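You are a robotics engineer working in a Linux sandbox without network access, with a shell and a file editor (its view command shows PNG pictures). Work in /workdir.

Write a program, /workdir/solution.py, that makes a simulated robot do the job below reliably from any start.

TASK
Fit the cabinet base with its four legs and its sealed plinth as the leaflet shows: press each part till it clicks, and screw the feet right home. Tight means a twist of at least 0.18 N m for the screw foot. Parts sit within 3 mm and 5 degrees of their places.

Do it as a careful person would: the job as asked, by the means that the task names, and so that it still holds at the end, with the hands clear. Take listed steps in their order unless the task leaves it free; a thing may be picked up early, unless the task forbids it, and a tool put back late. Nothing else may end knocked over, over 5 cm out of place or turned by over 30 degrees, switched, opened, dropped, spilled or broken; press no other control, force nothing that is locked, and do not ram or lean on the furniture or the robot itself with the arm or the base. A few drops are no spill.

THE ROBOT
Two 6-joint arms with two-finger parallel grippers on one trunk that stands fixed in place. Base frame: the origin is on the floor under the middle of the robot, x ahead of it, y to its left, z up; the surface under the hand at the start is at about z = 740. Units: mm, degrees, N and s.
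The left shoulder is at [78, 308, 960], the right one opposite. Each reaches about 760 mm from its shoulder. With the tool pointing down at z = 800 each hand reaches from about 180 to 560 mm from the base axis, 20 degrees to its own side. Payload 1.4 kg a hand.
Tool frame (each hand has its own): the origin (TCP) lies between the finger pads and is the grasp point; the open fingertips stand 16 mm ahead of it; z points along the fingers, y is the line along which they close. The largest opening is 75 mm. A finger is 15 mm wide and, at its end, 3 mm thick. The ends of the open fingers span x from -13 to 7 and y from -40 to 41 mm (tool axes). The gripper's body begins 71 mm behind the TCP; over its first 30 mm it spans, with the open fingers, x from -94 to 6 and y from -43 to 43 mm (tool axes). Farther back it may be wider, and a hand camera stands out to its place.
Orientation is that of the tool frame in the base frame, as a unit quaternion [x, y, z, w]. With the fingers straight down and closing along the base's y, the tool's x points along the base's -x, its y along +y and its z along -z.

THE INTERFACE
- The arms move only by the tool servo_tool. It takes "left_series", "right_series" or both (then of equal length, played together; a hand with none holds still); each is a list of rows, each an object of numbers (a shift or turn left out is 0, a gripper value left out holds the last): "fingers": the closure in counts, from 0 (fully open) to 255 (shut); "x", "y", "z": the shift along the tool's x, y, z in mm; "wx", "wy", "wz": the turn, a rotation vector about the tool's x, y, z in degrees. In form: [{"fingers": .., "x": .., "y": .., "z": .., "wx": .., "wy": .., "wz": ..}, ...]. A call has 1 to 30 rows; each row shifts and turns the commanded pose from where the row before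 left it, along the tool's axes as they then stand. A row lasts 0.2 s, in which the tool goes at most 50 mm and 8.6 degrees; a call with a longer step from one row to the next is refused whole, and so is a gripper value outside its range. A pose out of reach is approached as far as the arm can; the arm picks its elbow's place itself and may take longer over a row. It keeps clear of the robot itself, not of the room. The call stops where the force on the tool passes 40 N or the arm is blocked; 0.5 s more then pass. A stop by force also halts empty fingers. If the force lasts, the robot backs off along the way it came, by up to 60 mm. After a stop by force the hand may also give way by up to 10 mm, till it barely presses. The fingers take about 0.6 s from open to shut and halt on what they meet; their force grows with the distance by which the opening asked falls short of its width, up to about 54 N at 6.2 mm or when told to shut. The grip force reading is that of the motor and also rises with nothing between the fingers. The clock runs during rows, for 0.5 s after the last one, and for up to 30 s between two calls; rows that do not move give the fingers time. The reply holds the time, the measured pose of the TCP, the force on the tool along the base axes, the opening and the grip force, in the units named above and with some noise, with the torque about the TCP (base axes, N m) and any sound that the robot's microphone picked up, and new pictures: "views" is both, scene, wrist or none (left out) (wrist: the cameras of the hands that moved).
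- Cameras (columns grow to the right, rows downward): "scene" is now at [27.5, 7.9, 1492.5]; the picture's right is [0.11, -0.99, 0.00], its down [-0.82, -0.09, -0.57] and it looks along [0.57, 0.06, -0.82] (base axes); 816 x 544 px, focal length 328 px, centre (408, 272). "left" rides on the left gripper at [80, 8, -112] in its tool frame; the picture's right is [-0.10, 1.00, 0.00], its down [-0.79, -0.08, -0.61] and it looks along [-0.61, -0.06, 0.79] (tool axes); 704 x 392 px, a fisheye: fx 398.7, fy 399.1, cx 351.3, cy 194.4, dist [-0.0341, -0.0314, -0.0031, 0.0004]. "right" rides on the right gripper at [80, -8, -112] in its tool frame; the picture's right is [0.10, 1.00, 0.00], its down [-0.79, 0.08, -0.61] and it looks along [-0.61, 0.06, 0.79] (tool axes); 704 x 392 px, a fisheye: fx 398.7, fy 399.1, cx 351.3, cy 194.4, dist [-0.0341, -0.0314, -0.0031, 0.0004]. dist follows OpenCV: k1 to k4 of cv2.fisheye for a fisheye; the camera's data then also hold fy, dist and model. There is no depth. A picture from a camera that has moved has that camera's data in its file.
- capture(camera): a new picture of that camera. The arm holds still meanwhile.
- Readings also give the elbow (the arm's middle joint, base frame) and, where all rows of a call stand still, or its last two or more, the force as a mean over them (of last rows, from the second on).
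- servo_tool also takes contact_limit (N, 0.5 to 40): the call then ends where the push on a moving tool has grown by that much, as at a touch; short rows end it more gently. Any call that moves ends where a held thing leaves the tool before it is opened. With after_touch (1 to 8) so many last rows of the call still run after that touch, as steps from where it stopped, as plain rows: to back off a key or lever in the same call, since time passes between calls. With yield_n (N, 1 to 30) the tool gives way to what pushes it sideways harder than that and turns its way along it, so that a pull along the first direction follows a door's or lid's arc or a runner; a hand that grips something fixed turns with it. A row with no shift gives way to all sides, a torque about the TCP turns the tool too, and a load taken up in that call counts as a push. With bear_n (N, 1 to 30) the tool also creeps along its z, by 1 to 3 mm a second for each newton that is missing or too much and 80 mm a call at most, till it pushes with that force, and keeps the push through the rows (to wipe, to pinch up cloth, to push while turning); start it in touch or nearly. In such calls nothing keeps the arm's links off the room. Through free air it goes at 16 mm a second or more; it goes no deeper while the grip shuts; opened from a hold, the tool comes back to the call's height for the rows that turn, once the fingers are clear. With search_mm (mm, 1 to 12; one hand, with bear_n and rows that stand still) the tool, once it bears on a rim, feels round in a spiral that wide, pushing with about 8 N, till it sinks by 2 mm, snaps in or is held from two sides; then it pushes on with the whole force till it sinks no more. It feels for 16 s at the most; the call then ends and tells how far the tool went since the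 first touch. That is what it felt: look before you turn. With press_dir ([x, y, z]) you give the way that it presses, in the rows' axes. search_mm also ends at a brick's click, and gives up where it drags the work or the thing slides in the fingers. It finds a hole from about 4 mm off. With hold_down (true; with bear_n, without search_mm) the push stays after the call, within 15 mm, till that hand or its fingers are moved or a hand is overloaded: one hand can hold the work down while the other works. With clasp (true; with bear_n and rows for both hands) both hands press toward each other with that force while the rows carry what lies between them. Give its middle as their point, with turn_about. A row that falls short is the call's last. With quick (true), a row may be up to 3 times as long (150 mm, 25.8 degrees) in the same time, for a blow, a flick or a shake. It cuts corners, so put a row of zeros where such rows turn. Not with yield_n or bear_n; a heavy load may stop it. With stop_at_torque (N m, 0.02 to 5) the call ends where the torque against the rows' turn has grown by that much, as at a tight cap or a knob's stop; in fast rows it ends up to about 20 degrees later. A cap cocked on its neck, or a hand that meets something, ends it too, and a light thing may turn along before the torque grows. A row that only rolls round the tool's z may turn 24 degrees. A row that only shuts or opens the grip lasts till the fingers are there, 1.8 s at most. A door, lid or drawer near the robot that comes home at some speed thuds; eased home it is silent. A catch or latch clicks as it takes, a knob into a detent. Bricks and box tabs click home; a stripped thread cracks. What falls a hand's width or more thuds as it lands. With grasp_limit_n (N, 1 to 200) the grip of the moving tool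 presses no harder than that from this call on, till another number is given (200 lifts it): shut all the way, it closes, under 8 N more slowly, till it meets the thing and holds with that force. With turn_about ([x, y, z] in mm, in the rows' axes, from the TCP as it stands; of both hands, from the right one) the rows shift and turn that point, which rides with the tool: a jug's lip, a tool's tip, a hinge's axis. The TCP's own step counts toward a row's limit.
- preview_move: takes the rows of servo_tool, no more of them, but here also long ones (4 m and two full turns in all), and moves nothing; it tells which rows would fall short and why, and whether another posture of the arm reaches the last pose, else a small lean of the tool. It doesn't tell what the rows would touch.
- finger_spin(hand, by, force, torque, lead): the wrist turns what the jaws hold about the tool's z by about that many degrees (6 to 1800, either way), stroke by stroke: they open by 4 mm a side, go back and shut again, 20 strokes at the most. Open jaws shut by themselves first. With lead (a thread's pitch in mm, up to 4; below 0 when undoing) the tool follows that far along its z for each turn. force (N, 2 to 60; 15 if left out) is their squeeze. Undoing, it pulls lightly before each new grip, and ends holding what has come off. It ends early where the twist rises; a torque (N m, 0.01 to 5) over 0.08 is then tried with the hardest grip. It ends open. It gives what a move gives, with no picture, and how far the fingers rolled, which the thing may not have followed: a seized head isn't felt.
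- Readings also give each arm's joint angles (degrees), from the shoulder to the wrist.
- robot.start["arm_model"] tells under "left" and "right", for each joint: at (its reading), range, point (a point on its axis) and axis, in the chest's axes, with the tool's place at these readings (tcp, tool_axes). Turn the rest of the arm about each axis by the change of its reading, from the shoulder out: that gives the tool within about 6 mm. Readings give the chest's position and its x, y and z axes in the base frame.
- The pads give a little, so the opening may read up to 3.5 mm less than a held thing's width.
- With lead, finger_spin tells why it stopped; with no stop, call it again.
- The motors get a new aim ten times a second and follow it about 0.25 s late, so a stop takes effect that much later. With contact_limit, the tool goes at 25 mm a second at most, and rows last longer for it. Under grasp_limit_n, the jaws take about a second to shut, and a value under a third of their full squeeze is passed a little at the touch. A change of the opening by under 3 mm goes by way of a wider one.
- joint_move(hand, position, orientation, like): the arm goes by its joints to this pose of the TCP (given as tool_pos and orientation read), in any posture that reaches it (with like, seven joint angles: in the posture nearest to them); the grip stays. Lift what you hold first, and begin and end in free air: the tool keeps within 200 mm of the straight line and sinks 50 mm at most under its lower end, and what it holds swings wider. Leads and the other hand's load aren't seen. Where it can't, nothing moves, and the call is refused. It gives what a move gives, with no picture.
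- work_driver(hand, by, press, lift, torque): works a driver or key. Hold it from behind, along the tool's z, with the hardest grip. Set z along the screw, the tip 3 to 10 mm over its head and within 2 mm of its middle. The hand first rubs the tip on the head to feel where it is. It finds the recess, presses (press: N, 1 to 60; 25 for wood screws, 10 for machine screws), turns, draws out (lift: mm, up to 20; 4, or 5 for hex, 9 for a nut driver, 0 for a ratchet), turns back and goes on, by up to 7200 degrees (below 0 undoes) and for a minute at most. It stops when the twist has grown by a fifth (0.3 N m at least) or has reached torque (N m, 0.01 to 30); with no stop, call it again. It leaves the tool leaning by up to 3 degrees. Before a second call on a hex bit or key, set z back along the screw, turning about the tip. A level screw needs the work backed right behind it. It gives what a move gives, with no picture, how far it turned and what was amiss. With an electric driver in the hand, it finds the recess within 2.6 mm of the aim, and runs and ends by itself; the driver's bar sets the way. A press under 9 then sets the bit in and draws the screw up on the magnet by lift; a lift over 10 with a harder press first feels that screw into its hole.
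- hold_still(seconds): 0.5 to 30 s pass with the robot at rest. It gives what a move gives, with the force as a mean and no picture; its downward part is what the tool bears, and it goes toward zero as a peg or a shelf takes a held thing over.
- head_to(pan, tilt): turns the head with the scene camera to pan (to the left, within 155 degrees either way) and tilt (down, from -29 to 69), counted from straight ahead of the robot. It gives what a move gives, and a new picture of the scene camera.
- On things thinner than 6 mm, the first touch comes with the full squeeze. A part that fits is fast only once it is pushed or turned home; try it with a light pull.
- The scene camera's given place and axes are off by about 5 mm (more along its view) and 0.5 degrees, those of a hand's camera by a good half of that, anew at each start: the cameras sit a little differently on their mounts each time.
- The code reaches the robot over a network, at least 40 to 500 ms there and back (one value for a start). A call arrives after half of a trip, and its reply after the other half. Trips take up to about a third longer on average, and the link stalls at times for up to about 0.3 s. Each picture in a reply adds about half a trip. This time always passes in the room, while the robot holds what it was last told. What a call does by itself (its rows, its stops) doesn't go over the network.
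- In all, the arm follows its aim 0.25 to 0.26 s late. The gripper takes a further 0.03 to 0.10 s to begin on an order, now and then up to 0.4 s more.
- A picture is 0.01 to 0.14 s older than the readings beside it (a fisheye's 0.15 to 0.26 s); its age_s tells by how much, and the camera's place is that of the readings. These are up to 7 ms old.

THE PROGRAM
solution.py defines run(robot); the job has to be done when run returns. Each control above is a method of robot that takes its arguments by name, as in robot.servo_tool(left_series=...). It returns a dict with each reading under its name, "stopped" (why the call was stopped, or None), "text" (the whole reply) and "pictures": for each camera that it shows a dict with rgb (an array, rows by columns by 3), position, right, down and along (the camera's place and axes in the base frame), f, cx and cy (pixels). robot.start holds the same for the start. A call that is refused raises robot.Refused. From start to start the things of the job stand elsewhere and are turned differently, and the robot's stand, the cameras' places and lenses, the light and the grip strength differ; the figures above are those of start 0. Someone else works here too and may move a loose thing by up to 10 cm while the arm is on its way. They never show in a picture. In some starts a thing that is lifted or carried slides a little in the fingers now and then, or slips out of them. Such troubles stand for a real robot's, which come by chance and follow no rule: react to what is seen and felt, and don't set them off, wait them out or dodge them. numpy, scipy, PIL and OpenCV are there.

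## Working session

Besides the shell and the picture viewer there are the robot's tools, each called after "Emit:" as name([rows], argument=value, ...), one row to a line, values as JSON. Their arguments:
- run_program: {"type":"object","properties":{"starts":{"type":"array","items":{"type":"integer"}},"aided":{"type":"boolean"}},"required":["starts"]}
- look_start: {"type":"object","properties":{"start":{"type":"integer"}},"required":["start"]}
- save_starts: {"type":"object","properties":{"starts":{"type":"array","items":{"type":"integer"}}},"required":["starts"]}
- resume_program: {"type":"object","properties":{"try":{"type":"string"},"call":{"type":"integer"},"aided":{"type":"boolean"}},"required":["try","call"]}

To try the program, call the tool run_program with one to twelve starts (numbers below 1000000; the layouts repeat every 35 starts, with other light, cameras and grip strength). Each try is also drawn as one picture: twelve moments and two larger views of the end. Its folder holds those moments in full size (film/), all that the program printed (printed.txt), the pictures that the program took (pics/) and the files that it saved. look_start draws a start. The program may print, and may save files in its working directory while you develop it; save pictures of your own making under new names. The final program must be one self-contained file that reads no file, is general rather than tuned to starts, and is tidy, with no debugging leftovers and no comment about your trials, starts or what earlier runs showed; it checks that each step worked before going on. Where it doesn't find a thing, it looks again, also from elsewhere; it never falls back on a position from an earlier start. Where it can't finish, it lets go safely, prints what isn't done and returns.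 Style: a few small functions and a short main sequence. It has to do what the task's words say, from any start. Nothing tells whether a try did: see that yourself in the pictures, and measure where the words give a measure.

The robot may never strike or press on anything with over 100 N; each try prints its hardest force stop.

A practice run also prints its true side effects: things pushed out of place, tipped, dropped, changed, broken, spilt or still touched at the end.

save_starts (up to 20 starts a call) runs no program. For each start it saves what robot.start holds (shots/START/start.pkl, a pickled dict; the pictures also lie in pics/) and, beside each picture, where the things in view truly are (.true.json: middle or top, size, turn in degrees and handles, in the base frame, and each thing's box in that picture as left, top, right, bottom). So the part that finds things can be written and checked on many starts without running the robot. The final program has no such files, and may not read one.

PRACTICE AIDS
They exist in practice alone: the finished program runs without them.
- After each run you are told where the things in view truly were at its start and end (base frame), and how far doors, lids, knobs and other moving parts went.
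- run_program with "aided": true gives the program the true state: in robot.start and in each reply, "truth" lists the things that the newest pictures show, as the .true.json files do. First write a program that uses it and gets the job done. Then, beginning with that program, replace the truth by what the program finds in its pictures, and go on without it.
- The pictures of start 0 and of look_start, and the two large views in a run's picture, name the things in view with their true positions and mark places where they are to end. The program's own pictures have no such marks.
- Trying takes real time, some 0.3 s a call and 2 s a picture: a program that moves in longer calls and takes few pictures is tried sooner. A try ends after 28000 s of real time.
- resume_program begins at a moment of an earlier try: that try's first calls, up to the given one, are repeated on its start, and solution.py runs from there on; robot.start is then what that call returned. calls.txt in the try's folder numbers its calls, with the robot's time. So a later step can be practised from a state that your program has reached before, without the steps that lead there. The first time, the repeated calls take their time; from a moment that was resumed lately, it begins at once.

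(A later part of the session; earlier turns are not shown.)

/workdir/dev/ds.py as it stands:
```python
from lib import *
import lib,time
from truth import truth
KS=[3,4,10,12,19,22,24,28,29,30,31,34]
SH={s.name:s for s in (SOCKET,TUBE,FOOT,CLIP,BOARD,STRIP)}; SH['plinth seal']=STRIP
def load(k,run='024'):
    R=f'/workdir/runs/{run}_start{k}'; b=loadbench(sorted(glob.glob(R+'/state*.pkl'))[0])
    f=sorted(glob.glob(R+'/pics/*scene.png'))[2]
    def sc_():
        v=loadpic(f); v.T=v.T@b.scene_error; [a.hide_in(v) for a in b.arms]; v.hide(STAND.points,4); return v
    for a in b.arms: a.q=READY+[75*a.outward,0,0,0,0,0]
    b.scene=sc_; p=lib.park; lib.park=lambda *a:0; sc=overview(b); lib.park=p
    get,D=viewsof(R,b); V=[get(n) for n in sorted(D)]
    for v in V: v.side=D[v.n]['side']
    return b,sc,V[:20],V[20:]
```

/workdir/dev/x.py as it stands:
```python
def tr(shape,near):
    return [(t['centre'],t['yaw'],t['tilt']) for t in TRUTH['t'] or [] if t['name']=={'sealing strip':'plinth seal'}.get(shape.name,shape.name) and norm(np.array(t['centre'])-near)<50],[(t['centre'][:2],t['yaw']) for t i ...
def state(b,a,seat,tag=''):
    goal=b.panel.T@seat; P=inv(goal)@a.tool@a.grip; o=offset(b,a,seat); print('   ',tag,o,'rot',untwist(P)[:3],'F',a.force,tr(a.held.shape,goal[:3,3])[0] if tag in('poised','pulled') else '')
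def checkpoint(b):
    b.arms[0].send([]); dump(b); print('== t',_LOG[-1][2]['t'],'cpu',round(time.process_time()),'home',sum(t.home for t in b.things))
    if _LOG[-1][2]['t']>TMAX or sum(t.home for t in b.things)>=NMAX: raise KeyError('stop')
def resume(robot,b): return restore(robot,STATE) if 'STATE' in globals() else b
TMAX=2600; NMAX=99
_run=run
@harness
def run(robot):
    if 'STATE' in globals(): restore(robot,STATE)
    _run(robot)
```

```bash
cd /workdir; ls src dev; wc -l src/*.py; cat dev/dry.py; cat dev/m0.py; cat dev/mk.sh
```

```text
dev:
base0.py
base1.py
cal.pkl
cal2.pkl
dims.pkl
dims.py
dry.py
ds.py
ed.py
kin.py
lg.sh
lib.py
m0.py
m1.py
m10.py
m2.py
m3.py
m4.py
m5.py
m6.py
m7.py
m8.py
m9.py
mk.sh
mont.py
mr.py
pt.py
rec.py
sm.py
t1.py
t10.py
t11.py
t12.py
t13.py
t14.py
t15.py
t15b.py
t16.py
t17.py
t18.py
t19.py
t2.py
t20.py
t21.py
t22.py
t23.py
t24.py
t25.py
t26.py
t27.py
t28.py
t29.py
t3.py
t30.py
t31.py
t32.py
t33.py
t34.py
t35.py
t36.py
t37.py
t38.py
t39.py
t4.py
t40.py
t41.py
t42.py
t43.py
t44.py
t45.py
t46.py
t47.py
t48.py
t48.sh
t49.py
t5.py
t50.py
t51.py
t52.py
t53.py
t6.py
t7.py
t8.py
t9.py
truth.py
v0.py
x.py

src:
a_geometry.py
b_shapes.py
c_views.py
d_arm.py
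e_bench.py
f_calibrate.py
g_survey.py
h_grasp.py
i_insert.py
j_screw.py
k_main.py
   92 src/a_geometry.py
  144 src/b_shapes.py
  200 src/c_views.py
  234 src/d_arm.py
  158 src/e_bench.py
  119 src/f_calibrate.py
  338 src/g_survey.py
  234 src/h_grasp.py
  157 src/i_insert.py
   89 src/j_screw.py
  181 src/k_main.py
 1946 total
from ds import *
import traceback
sh={s.name:s for s in list(globals().values()) if isinstance(s,Shape)}
k=int(sys.argv[1]); b,sc,C,V=load(k); b.things=[mkthing(sh[n],T,False) for n,T in pickle.load(open(f'/tmp/things{k}.pkl','rb'))]; b.panel=b.all(PANEL)[0]
for t in b.all(*COLOURS): t.T=shift(sunk(b,t)*Z)@t.T
class R(FakeRobot):
    class Refused(Exception): pass
    n=0; rows=0
    def servo_tool(s,**kk):
        side='left' if 'left_series' in kk else 'right'; m=s.m[side]; a=b.arms[side=='right']; T=m.frames(m.q)[-1]; s.n+=1; s.rows+=len(kk[side+'_series'])
        for row in kk[side+'_series']:
            T=T@twist([row.get(c,0) for c in ('wx','wy','wz','x','y','z')])
            if 'fingers' in row: m.width=max(75*(1-row['fingers']/255),s.w if row['fingers']==255 else 0)
        q=m.joints_for(T); m.q=a.aim.copy() if q is None else q; j=np.zeros(7); q=m.q-a.lean; j[JOINTS]=q*m.signs+UPRIGHT
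        st=[f.name for f in traceback.extract_stack()]
        return {side+'_joint angles':j,side+'_tool_pos':m.frames(q)[-1,:3,3],side+'_grip_width':m.width,side+'_force':[0,0,0],side+'_torque':[0,0,.9*('wind' in st and CHANCE.random()<.1)],'text':'snap'*('push' in st and a.held.shape not in(CLIP,BOARD)),'stopped':'x' if CHANCE.random()<.006 else None}
r=R(k); r.m={s:Arm(r,s) for s in('left','right')}; b.robot=r
for a in b.arms: r.m[a.side].errors[1]=-SAG; a.robot=r; a.q=r.m[a.side].q.copy(); a.aim=a.q.copy()
def look(a): v=copy(V[1]); v.free=np.ones_like(v.free); v.q=a.q; return a.register(v,a.width)
Arm.look=look; lib.fit=lambda v,s,T,*a,**k: Fit(T,.8,np.eye(6)); lib.likeliest=lambda v,s,T,*a,**k:[(-abs(untwist(inv(b.panel.T)@T)[2]),T)]
th=lib.take_hold
def take(b,a,t,g):
    r.w=g.width
    try: th(b,a,t,g)
    except Setback: print(a.width,untwist(inv(t.T@g.T)@a.tool),a.aim-a.q,r.m[a.side].q-a.aim); raise
lib.take_hold=take; ALL=list(b.things)
def stock(b): b.things=list(ALL)
lib.take_stock=stock; lib.tr=lib.state=lib.checkpoint=lambda *a:0; lib.resume=lambda r,x:b; lib.PATIENCE=int(sys.argv[2]); lib.traceback=traceback
tt=lib.thread_takes; lib.thread_takes=lambda *a: tt(*a) or True
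lib.print=lambda *a: str(a[0]).startswith((' ','pick','choose','plan','watch')) or print(*a)
of=lib.offset; lib.offset=lambda *a: of(*a)*[.1,.1,1]; lib.best_fit=lambda f: list(f)[-1]
run(r); print(r.n,'calls',r.rows*.2+r.n*.8,'s')
TMAX=2600; PATIENCE=6
#!/bin/bash
# mk.sh main.py [state.pkl]
cd /workdir; cat src/*.py dev/rec.py dev/x.py > solution.py
if [ -n "$2" ]; then python3 -c "
import pickle,base64
S=pickle.load(open('$2','rb')); S['arm_model']=pickle.load(open('shots/0/start.pkl','rb'))['arm_model']
print('import base64; STATE=pickle.loads(base64.b64decode(%r))'%base64.b64encode(pickle.dumps(S)))" >> solution.py; fi
cat $1 >> solution.py; python3 -m py_compile solution.py
```

```bash
cd /workdir; cat src/a_geometry.py src/b_shapes.py src/c_views.py
```

```text
"""Fits a cabinet base with four legs, two plinth clips, the plinth board and its sealing strip.

Every thing is found by matching a simple solid model of it to the edges in a picture.  The base
panel doubles as the target on which the arms and cameras are calibrated.  Parts are pressed home
by loading the arm's soft joints.  Units are mm, degrees and N; a pose is a 4 x 4 matrix.
"""
from contextlib import suppress
from copy import copy
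from dataclasses import dataclass
from functools import cache, lru_cache
from itertools import permutations, product

import cv2
import numpy as np
from numpy.linalg import inv, norm, solve
from scipy.spatial import KDTree
from scipy.spatial.transform import Rotation

X, Y, Z = np.eye(3)
TABLE = 740.0


class Setback(Exception):
    """A step did not work out; it may be tried again."""


# ---------------------------------------------------------------- geometry

def unit(v):
    return v / (norm(v, axis=-1, keepdims=True) + 1e-12)


def pose(axes, origin):
    T = np.eye(4)
    T[:3, :3], T[:3, 3] = axes, origin
    return T


def shift(v):
    return pose(np.eye(3), v)


def turn(v):
    """The pose turned by a rotation vector."""
    return pose(cv2.Rodrigues(np.radians(np.asarray(v, float)))[0], 0)


def twist(v):
    """The pose for six numbers: a rotation vector, then a shift."""
    return shift(v[3:6]) @ turn(v[:3])


def untwist(T):
    return np.r_[Rotation.from_matrix(T[:3, :3]).as_rotvec(degrees=True), T[:3, 3]]


def carry(T, points):
    return np.asarray(points) @ T[:3, :3].T + T[:3, 3]


def aligned(origin, z, y):
    """The pose with this z axis whose y axis is nearest to the given one."""
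    x = unit(np.cross(y, z))
    return pose(np.c_[x, np.cross(unit(z), x), unit(z)], origin)


def level(T, height):
    """The upright pose at this height that is nearest to T."""
    return aligned([*T[:2, 3], height], Z, T[:3, 1])


def downward(yaw, pitch=0):
    """A tool that points down, its camera facing along yaw, pitched that way by some degrees."""
    return turn(Z * yaw) @ turn(Y * (180 - pitch))


def heading(v):
    return np.degrees(np.arctan2(v[1], v[0]))


def tilt(T):
    return np.degrees(np.arccos(np.clip(T[2, 2], -1, 1)))


def apart(A, B):
    return norm(A[:3, 3] - B[:3, 3])


def wrapped(angle):
    return (angle + 180) % 360 - 180


# ---------------------------------------------------------------- solid models
# An edge sample is a row of point, tangent, outward direction and polarity
# (+1: brighter outside, -1: darker outside, 0: either).

def line_edge(a, b, outward, step, polarity=0):
    a, b = np.array(a, float), np.array(b, float)
    n = max(1, round(norm(b - a) / step))
    points = a + np.outer((np.arange(n) + 0.5) / n, b - a)
    return np.c_[points, np.tile(np.r_[unit(b - a), unit(np.array(outward)), polarity], (n, 1))]


def circle_edge(centre, radius, outward, upward, step, polarity=0):
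    angles = np.linspace(0, 2 * np.pi, max(12, round(2 * np.pi * radius / step)), endpoint=False)
    radial = np.c_[np.cos(angles), np.sin(angles), 0 * angles]
    return np.c_[centre + radius * radial, np.cross(Z, radial),
                 unit(outward * radial + upward * Z), 0 * angles + polarity]


def polygon_edge(corners, step, polarity):
    corners = np.array(corners, float)
    return np.vstack([line_edge(a, b, (a + b) / 2 - corners.mean(0), step, polarity)
                      for a, b in zip(corners, np.roll(corners, 1, 0))])


def box_edges(box, step):
    limits = np.reshape(box, (3, 2))
    middle, half = limits.mean(1), np.diff(limits)[:, 0] / 2
    edges = []
    for out in map(np.array, product((-1, 0, 1), repeat=3)):
        if abs(out).sum() == 2:
            at, along = middle + half * out, half * (out == 0)
            edges.append(line_edge(at - along, at + along, out, step))
    return np.vstack(edges)


class Shape:
    """A solid of rings (r0, r1, z0, z1, bevel of the top rim) about z and boxes (x0, x1, y0, y1, z0, z1)."""

    def __init__(self, name, rings=(), boxes=(), outline=1, step=3.0, rounding=0.0, marks=None, weight=0.3):
        self.name, self.rings, self.boxes = name, rings, boxes
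        self.outline, self.step, self.marks, self.weight = outline, step, marks, weight
        pieces = [(box_edges(box, step), rounding) for box in boxes]
        for r0, r1, *ends, bevel in rings:
            pieces += [(circle_edge(z * Z, r, out, up, step), rounding + bevel * (out + up == 2))
                       for r, out in ((r0, -1), (r1, 1)) if r for z, up in zip(ends, (-1, 1))]
        rims = self.true_edges(np.vstack([np.c_[edge, [radius] * len(edge)] for edge, radius in pieces]))
        self.rims, self.points, self.rounding = rims[:, :10], rims[:, :3], rims[:, 10:]
        self.bottom, self.top = self.points[:, 2].min(), self.points[:, 2].max()
        self.radius = norm(self.points, axis=1).max()

    def true_edges(self, edges):
        """Drops the seams between pieces, and makes creases sharp and point into the open."""
        out, side = edges[:, 6:9], np.cross(edges[:, 3:6], edges[:, 6:9])
        ways = np.array([out, side, -side])
        free = self.distance(edges[:, :3] + 0.3 * ways) > 0
        edges[:, 6:9] = (ways * free[..., None]).sum(0)
        edges[:, 10] *= free.all(0)
        return edges[free.sum(0) % 2 == 1]

    def distance(self, points):
        """Roughly how far the points lie outside the solid (below zero: inside)."""
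        x, y, z = np.moveaxis(points, -1, 0)
        r, most = np.hypot(x, y), np.maximum.reduce
        parts = [most([(r0 or -99) - r, r - r1, z0 - z, z - z1]) for r0, r1, z0, z1, _ in self.rings]
        parts += [most([x0 - x, x - x1, y0 - y, y - y1, z0 - z, z - z1])
                  for x0, x1, y0, y1, z0, z1 in self.boxes]
        return np.minimum.reduce(parts)

    def blocks(self, starts, directions, reach=75.0, step=2.0):
        lengths = np.arange(1, reach, step, dtype=np.float32)[:, None, None]
        return self.distance(np.float32(starts) + lengths * np.float32(directions)).min(0) < 0

    def edges(self, eye):
        """The edge samples that can be seen from a point."""
        if self.marks is not None:
            return self.marks
        edges = [np.c_[self.rims, self.rounding]]
        for (_, r, z0, z1, bevel), side in product(self.rings, (-1, 1)):
            if norm(eye[:2]) > r + 1:
                angle = np.arctan2(eye[1], eye[0]) + side * np.arccos(r / norm(eye[:2]))
                out = np.array([np.cos(angle), np.sin(angle), 0])
                flank = line_edge(r * out + z0 * Z, r * out + (z1 - bevel) * Z, out, self.step)
                edges.append(np.c_[flank, np.zeros(len(flank))])
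        edges = np.vstack(edges)
        edges = edges[~self.blocks(edges[:, :3] + 0.4 * edges[:, 6:9], unit(eye - edges[:, :3]))]
        out, radius, sight = edges[:, 6:9], edges[:, 10:], unit(eye - edges[:, :3])
        normal = unit(np.cross(edges[:, 3:6], sight))
        share = (normal * out).sum(1, keepdims=True)
        normal, contour = normal * np.sign(share), abs(share[:, 0]) > 0.7
        edges[:, 9] = self.outline * (contour & ~self.blocks(edges[:, :3] + normal, -sight))
        edges[:, :3] += radius * (np.where(contour[:, None], normal, out) - 1.41 * out)
        apart_from_contours = (sight @ sight[contour].T).max(1, initial=0) < np.cos(0.011)
        return edges[contour | apart_from_contours & (radius[:, 0] < 1.1), :10]


def knurled(shape, lobes, depth):
    """Makes a shape's widest rims wavy."""
    radii = norm(shape.points[:, :2], axis=1)
    for edge in (shape.rims[k] for k in np.flatnonzero(radii > radii.max() - 0.1)):
        radial, phase = unit(edge[:3] * [1, 1, 0]), lobes * np.arctan2(edge[1], edge[0])
        edge[:3] += depth * np.cos(phase) * radial
        edge[3:6] -= depth * lobes / radii.max() * np.sin(phase) * radial
    return shape


def rectangle(x, y0, y1):
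    return [(-x, y0, 0), (x, y0, 0), (x, y1, 0), (-x, y1, 0)]


# The panel's frame lies on its top face, with y towards the blue (plinth) edge.
HOLES = [np.array([x, y, 0.0]) for y in (45, -100) for x in (-115, 115)]
PANEL = Shape("base panel", boxes=[(-160, 160, -140, 140, -18, 0)], marks=np.vstack(
    [polygon_edge(rectangle(160, -140, 140), 7, -1), polygon_edge(rectangle(150, 115, 133), 7, 1)]
    + [circle_edge(hole, 7.4, 1, 0, 3, 1) for hole in HOLES]))
SOCKET = Shape("leg socket", [(0, 7, -17.5, -6.5, 0), (0, 27.75, -6.5, -4.1, 0), (14.1, 19.4, -4.2, 16.5, 1.7)], step=2)
TUBE = Shape("leg tube", [(0, 13.75, -38.6, -21.2, 0), (0, 18.85, -21.3, -17.1, 0), (10.05, 15.87, -17.2, 38.3, 1.3)],
             outline=0, step=2)
FOOT = knurled(Shape("screw foot", [(0, 9, -19, 4.7, 0), (0, 25.5, 4.7, 19, 0)], step=2, rounding=1), 16, 0.5)
CLIP = Shape("plinth clip", [(16.2, 19.75, -8, 8, 0)],
             [(-14.1, 14.1, 17, 29.4, -8, 8), (-14.1, 14.1, 33.9, 37.2, -8, 8),
              (-14.1, -10.85, 14, 36, -8, 8), (10.85, 14.1, 14, 36, -8, 8)], outline=0, step=2.5, rounding=0.35)
BOARD = Shape("plinth board", outline=0, weight=3, boxes=[(-160, 160, -8, 8, -46, 46)] + [
    (x - half, x + half, *rest) for x in (-115, 115) for half, *rest in
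    [(13, -9.5, -8, 2, 34), (10, -15, -9, 2, 9), (10, -18, -15, -15, 9)]])
STRIP = Shape("sealing strip", outline=0, boxes=[(-162, 162, -10, 10, -8, 2.2), (-160, 160, -0.6, 0.6, 2, 7.4)])
TRAY = Shape("tray", boxes=[(-160, 160, -80, 80, -25, 0)], outline=0, step=10)
LEAFLET = Shape("leaflet", boxes=[(-215, 215, -3, 40, 0, 320)], step=40)
STAND = Shape("robot's stand", boxes=[(-200, 170, -405, 405, 780, 865)], step=40)
BODY = Shape("robot's body", step=40, boxes=[(-70, 70, -70, 70, 865, 1500)] + [
    (-20, 130, y - 70, y + 70, 865, 1040) for y in (-300, 300)])


@dataclass(eq=False)
class Thing:
    shape: Shape
    T: np.ndarray
    seat: np.ndarray = None   # once it has been put in: the pose in the panel's frame at which it is home
    home: bool = False

    @property
    def at(self):
        return self.T[:3, 3]


# ---------------------------------------------------------------- pictures and model fitting

def sample(image, pixels):
    flat = np.float32(pixels).reshape(-1, pixels.shape[-2], 2)
    values = cv2.remap(image, flat, None, cv2.INTER_LINEAR, borderMode=cv2.BORDER_REPLICATE)
    return values.reshape(pixels.shape[:-1] + image.shape[2:])


class View:
    """A picture with its lens, the camera's pose and a mask of the pixels that can be used."""

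    def __init__(self, picture):
        self.raw = picture["rgb"]
        self.focal = np.array([picture["f"], picture.get("fy", picture["f"])])
        self.centre = np.array([picture["cx"], picture["cy"]]) - 0.5
        self.lens = np.r_[picture["dist"][::-1], 1] if "dist" in picture else None
        self.T = aligned(picture["position"], np.array(picture["along"]), picture["down"])
        self.free = np.zeros(self.raw.shape[:2], np.float32)
        self.free[3:-3, 3:-3] = 1

    @property
    @lru_cache(6)
    def rgb(self):
        return cv2.GaussianBlur(np.float32(self.raw), (0, 0), 0.7)

    def project(self, points):
        local = (np.asarray(points) - self.T[:3, 3]) @ self.T[:3, :3]
        across, depth = local[..., :2], local[..., 2:]
        if self.lens is None:
            return across / np.maximum(depth, 1) * self.focal + self.centre
        radius = norm(across, axis=-1, keepdims=True) + 1e-9
        angle = np.minimum(np.arctan2(radius, depth), 1.3)
        return across / radius * angle * np.polyval(self.lens, angle ** 2) * self.focal + self.centre

    def rays(self, pixels):
        flat = (np.asarray(pixels) - self.centre) / self.focal
        radius = norm(flat, axis=-1, keepdims=True) + 1e-9
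        angle = np.arctan(radius)
        for _ in range(0 if self.lens is None else 12):
            angle = radius / np.polyval(self.lens, angle ** 2)
        return np.concatenate([flat / radius * np.sin(angle), np.cos(angle)], -1) @ self.T[:3, :3].T

    def on_level(self, pixels, height):
        """Where the pixels' rays meet a level plane."""
        rays = self.rays(pixels)
        return self.T[:3, 3] + rays * (height - self.T[2, 3]) / np.minimum(rays[..., 2:], -0.01)

    def sees(self, points):
        return sample(self.free, self.project(points)) > 0.9

    def tones(self, bare):
        """Maps of the picture's warmth and brightness, which are 0 and 1 at points of bare table."""
        colours = sample(self.rgb, self.project(bare))[self.sees(bare)]
        table = np.median(colours if len(colours) > 9 else self.rgb[self.free > 0], 0) + 10
        red, green, blue = np.moveaxis((self.rgb + 10) / table, 2, 0)
        return (red - blue) / (red + blue), green.copy()

    @lru_cache(6)
    def slopes(self, blur):
        """The direction of the brightness gradient; its length nears 1 on a distinct edge."""
        grey = cv2.GaussianBlur(np.sqrt(self.rgb.mean(2) + 20), (0, 0), blur)
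        change = np.dstack(np.gradient(grey)[::-1]) * (blur + 1)
        size = np.sqrt((change ** 2).sum(2) + 0.15 ** 2)
        return np.float32(change * (self.free / size)[..., None])

    def hide(self, points, margin):
        """Masks out the hull of some points."""
        hull = cv2.convexHull(np.int32(self.project(points).round()))
        cv2.fillConvexPoly(self.free, hull, 0)
        cv2.polylines(self.free, [hull], True, 0, 2 * margin)


def moved_edges(edges, T):
    """Edge samples carried by a pose, or by each of a stack of poses."""
    turned = [edges[:, k:k + 3] @ np.swapaxes(T[..., :3, :3], -1, -2) for k in (0, 3, 6)]
    return np.concatenate([turned[0] + T[..., None, :3, 3], *turned[1:], 0 * turned[0][..., :1] + edges[:, 9:]], -1)


def unscreened(eye, points, screens):
    """Which of the points lie behind none of the screening things."""
    clear = np.ones(len(points), bool)
    for thing in screens:
        starts, sight, radius = carry(inv(thing.T), points), unit(eye - points) @ thing.T[:3, :3], thing.shape.radius
        near = clear & (norm(np.cross(starts, sight), axis=1) < radius)
        if near.any():
            starts, sight = starts[near], sight[near]
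            skip = np.maximum(2, -(starts * sight).sum(1, keepdims=True) - radius)
            clear[near] = ~thing.shape.blocks(starts + skip * sight, sight, 2 * radius, 2 + radius / 50)
    return clear


def seen_edges(view, shape, T, screens=(), anywhere=False):
    """The shape's edge samples in the base frame, without those behind the screening things."""
    eye = view.T[:3, 3]
    edges = moved_edges(shape.edges(carry(inv(T), eye)), T)
    edges = edges[view.sees(edges[:, :3]) | anywhere]
    return edges[unscreened(eye, edges[:, :3], screens)]


def edge_pixels(view, edges):
    """The samples' pixels, with the edges' tangents and outward normals in the picture."""
    points = edges[..., :3]
    at = view.project(points)
    along = unit(view.project(points + 0.1 * edges[..., 3:6]) - at)
    normal = along[..., ::-1] * [1, -1]
    normal[((view.project(points + 0.1 * edges[..., 6:9]) - at) * normal).sum(-1) < 0] *= -1
    return at, along, normal


def match_edges(view, edges, reach):
    """For each edge sample: its normal in the picture, the pixel of the likeliest edge along
    that normal, and how distinct that edge is (0 to 1)."""
    (at, along, normal), polarity = edge_pixels(view, edges), edges[:, 9:]
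    steps = np.arange(-reach - 1.5, reach + 1.6, 0.5)
    line = at[:, None] + steps[:, None] * normal[:, None]
    colour = np.mean([sample(view.rgb, line + k * along[:, None]) for k in (-2.4, -0.8, 0.8, 2.4)], 0)
    change, steps = colour[:, 4:] - colour[:, :-4], steps[3:-3]
    size = norm(change, axis=2) / np.sqrt(colour[:, 2:-2].mean(2) + 20)
    before, here, after = size[:, :-2], size[:, 1:-1], size[:, 2:]
    peak = (here >= before) & (here > after) & (change[:, 1:-1].sum(2) * polarity >= 0)
    merit = peak * np.sqrt(here) * np.exp(-0.7 * (steps / reach) ** 2)
    pick = np.arange(len(at)), merit.argmax(1)
    bend = np.minimum(before[pick] - 2 * here[pick] + after[pick], -1e-6)
    found = at + normal * (steps[pick[1]] + np.clip((before - after)[pick] / bend / 4, -1, 1))[:, None]
    distinct = peak[pick] * here[pick] ** 2 / (here[pick] ** 2 + 1)
    return normal, found, distinct * (sample(view.free, found) > 0.9)


def edge_slopes(view, edges, T):
    """How far (px) a twist of T moves each edge sample along its normal in the picture."""
    at, _, normal = edge_pixels(view, edges)
    moved = np.array([carry(T @ twist(step) @ inv(T), edges[:, :3]) for step in np.eye(6) * 0.01])
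    return ((view.project(moved) - at) * normal).sum(2).T / 0.01


def edge_equations(view, edges, T, reach):
    """The misses (px) of the edge samples, their slopes and their weights."""
    normal, found, weight = match_edges(view, edges, reach)
    return ((view.project(edges[:, :3]) - found) * normal).sum(1), edge_slopes(view, edges, T), weight


@dataclass
class Fit:
    T: np.ndarray
    support: float           # the share of the model's edges that the pictures bear out
    count: int               # how many edge samples there were
    information: np.ndarray  # the inverse covariance of a twist of T


def fit(views, shape, T, spread, reaches=(8, 5, 3, 2), screens=(), prior=None):
    """Fits a shape's pose to the pictures' edges.  The spread tells how far the pose may stray
    from the prior one (else from T): turns about, and shifts along, the outer axes."""
    prior = T if prior is None else prior
    axes = np.kron(np.eye(2), prior[:3, :3].T) * spread
    stiffness = inv(axes @ axes.T + np.diag([0, 0, 50 * bool(shape.rings), 0, 0, 0]))
    for reach in reaches:
        sets = [(view, seen_edges(view, shape, T, screens)) for view in views]
        sets = [edge_equations(view, edges, T, reach) for view, edges in sets if len(edges) > 11]
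        if not sets:
            return Fit(T, 0.0, 0, stiffness)
        miss, slope, distinct = map(np.concatenate, zip(*sets))
        strayed, step = untwist(inv(prior) @ T), np.zeros(6)
        for scale in np.array([0.8, 0.5, 0.35, 0.3, 0.3]) * reach:
            weight = distinct / (1 + ((miss + slope @ step) / scale / 1.5) ** 2) ** 2 / (2 * scale) ** 2
            information = slope.T @ (slope * weight[:, None]) + stiffness
            step = -solve(information, slope.T @ (weight * miss) + stiffness @ strayed)
        T = T @ twist(step)
    return Fit(T, float(np.mean(distinct * np.exp(-((miss + slope @ step) / 1.3) ** 2))), len(miss), information)


def best_fit(fits):
    return max(fits, key=lambda found: found.support)


def likeliest(views, shape, T, moves, blur, count=1, screens=()):
    """Tries small moves of a shape against pictures; gives the best scores with their poses."""
    moves, score = np.array(moves), 0
    for view in views:
        edges = seen_edges(view, shape, T, screens, anywhere=True)
        edges = edges[::1 + len(edges) // 150]
        at, along, normal = edge_pixels(view, moved_edges(edges, moves))
        slopes = sample(view.slopes(blur), at) if len(edges) else at
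        across, askew = (slopes * normal).sum(2), (slopes * along).sum(2)
        score += (np.where(edges[:, 9], across * edges[:, 9], abs(across)) - abs(askew) / 2).sum(1) / (len(edges) + 1)
    return [(score[k], moves[k] @ T) for k in np.argsort(-score)[:count]]


def disc(radius, step):
    """A grid of points on a level disc."""
    steps = np.arange(-(radius // step), radius // step + 1) * step
    return np.array([(x, y, 0) for x, y in product(steps, steps) if np.hypot(x, y) <= radius + step / 2])


def slide(view, shape, T, radius, blur, screens=()):
    """Slides a shape across the picture by up to a radius (px); gives the best score and pose."""
    eye = aligned(view.T[:3, 3], T[:3, 3] - view.T[:3, 3], view.T[:3, 1])
    moves = eye @ np.array([turn(np.degrees(swing)) for swing in disc(radius, 1.5 * blur) / view.focal[0]]) @ inv(eye)
    return likeliest([view], shape, T, moves, blur, 1, screens)[0]
```

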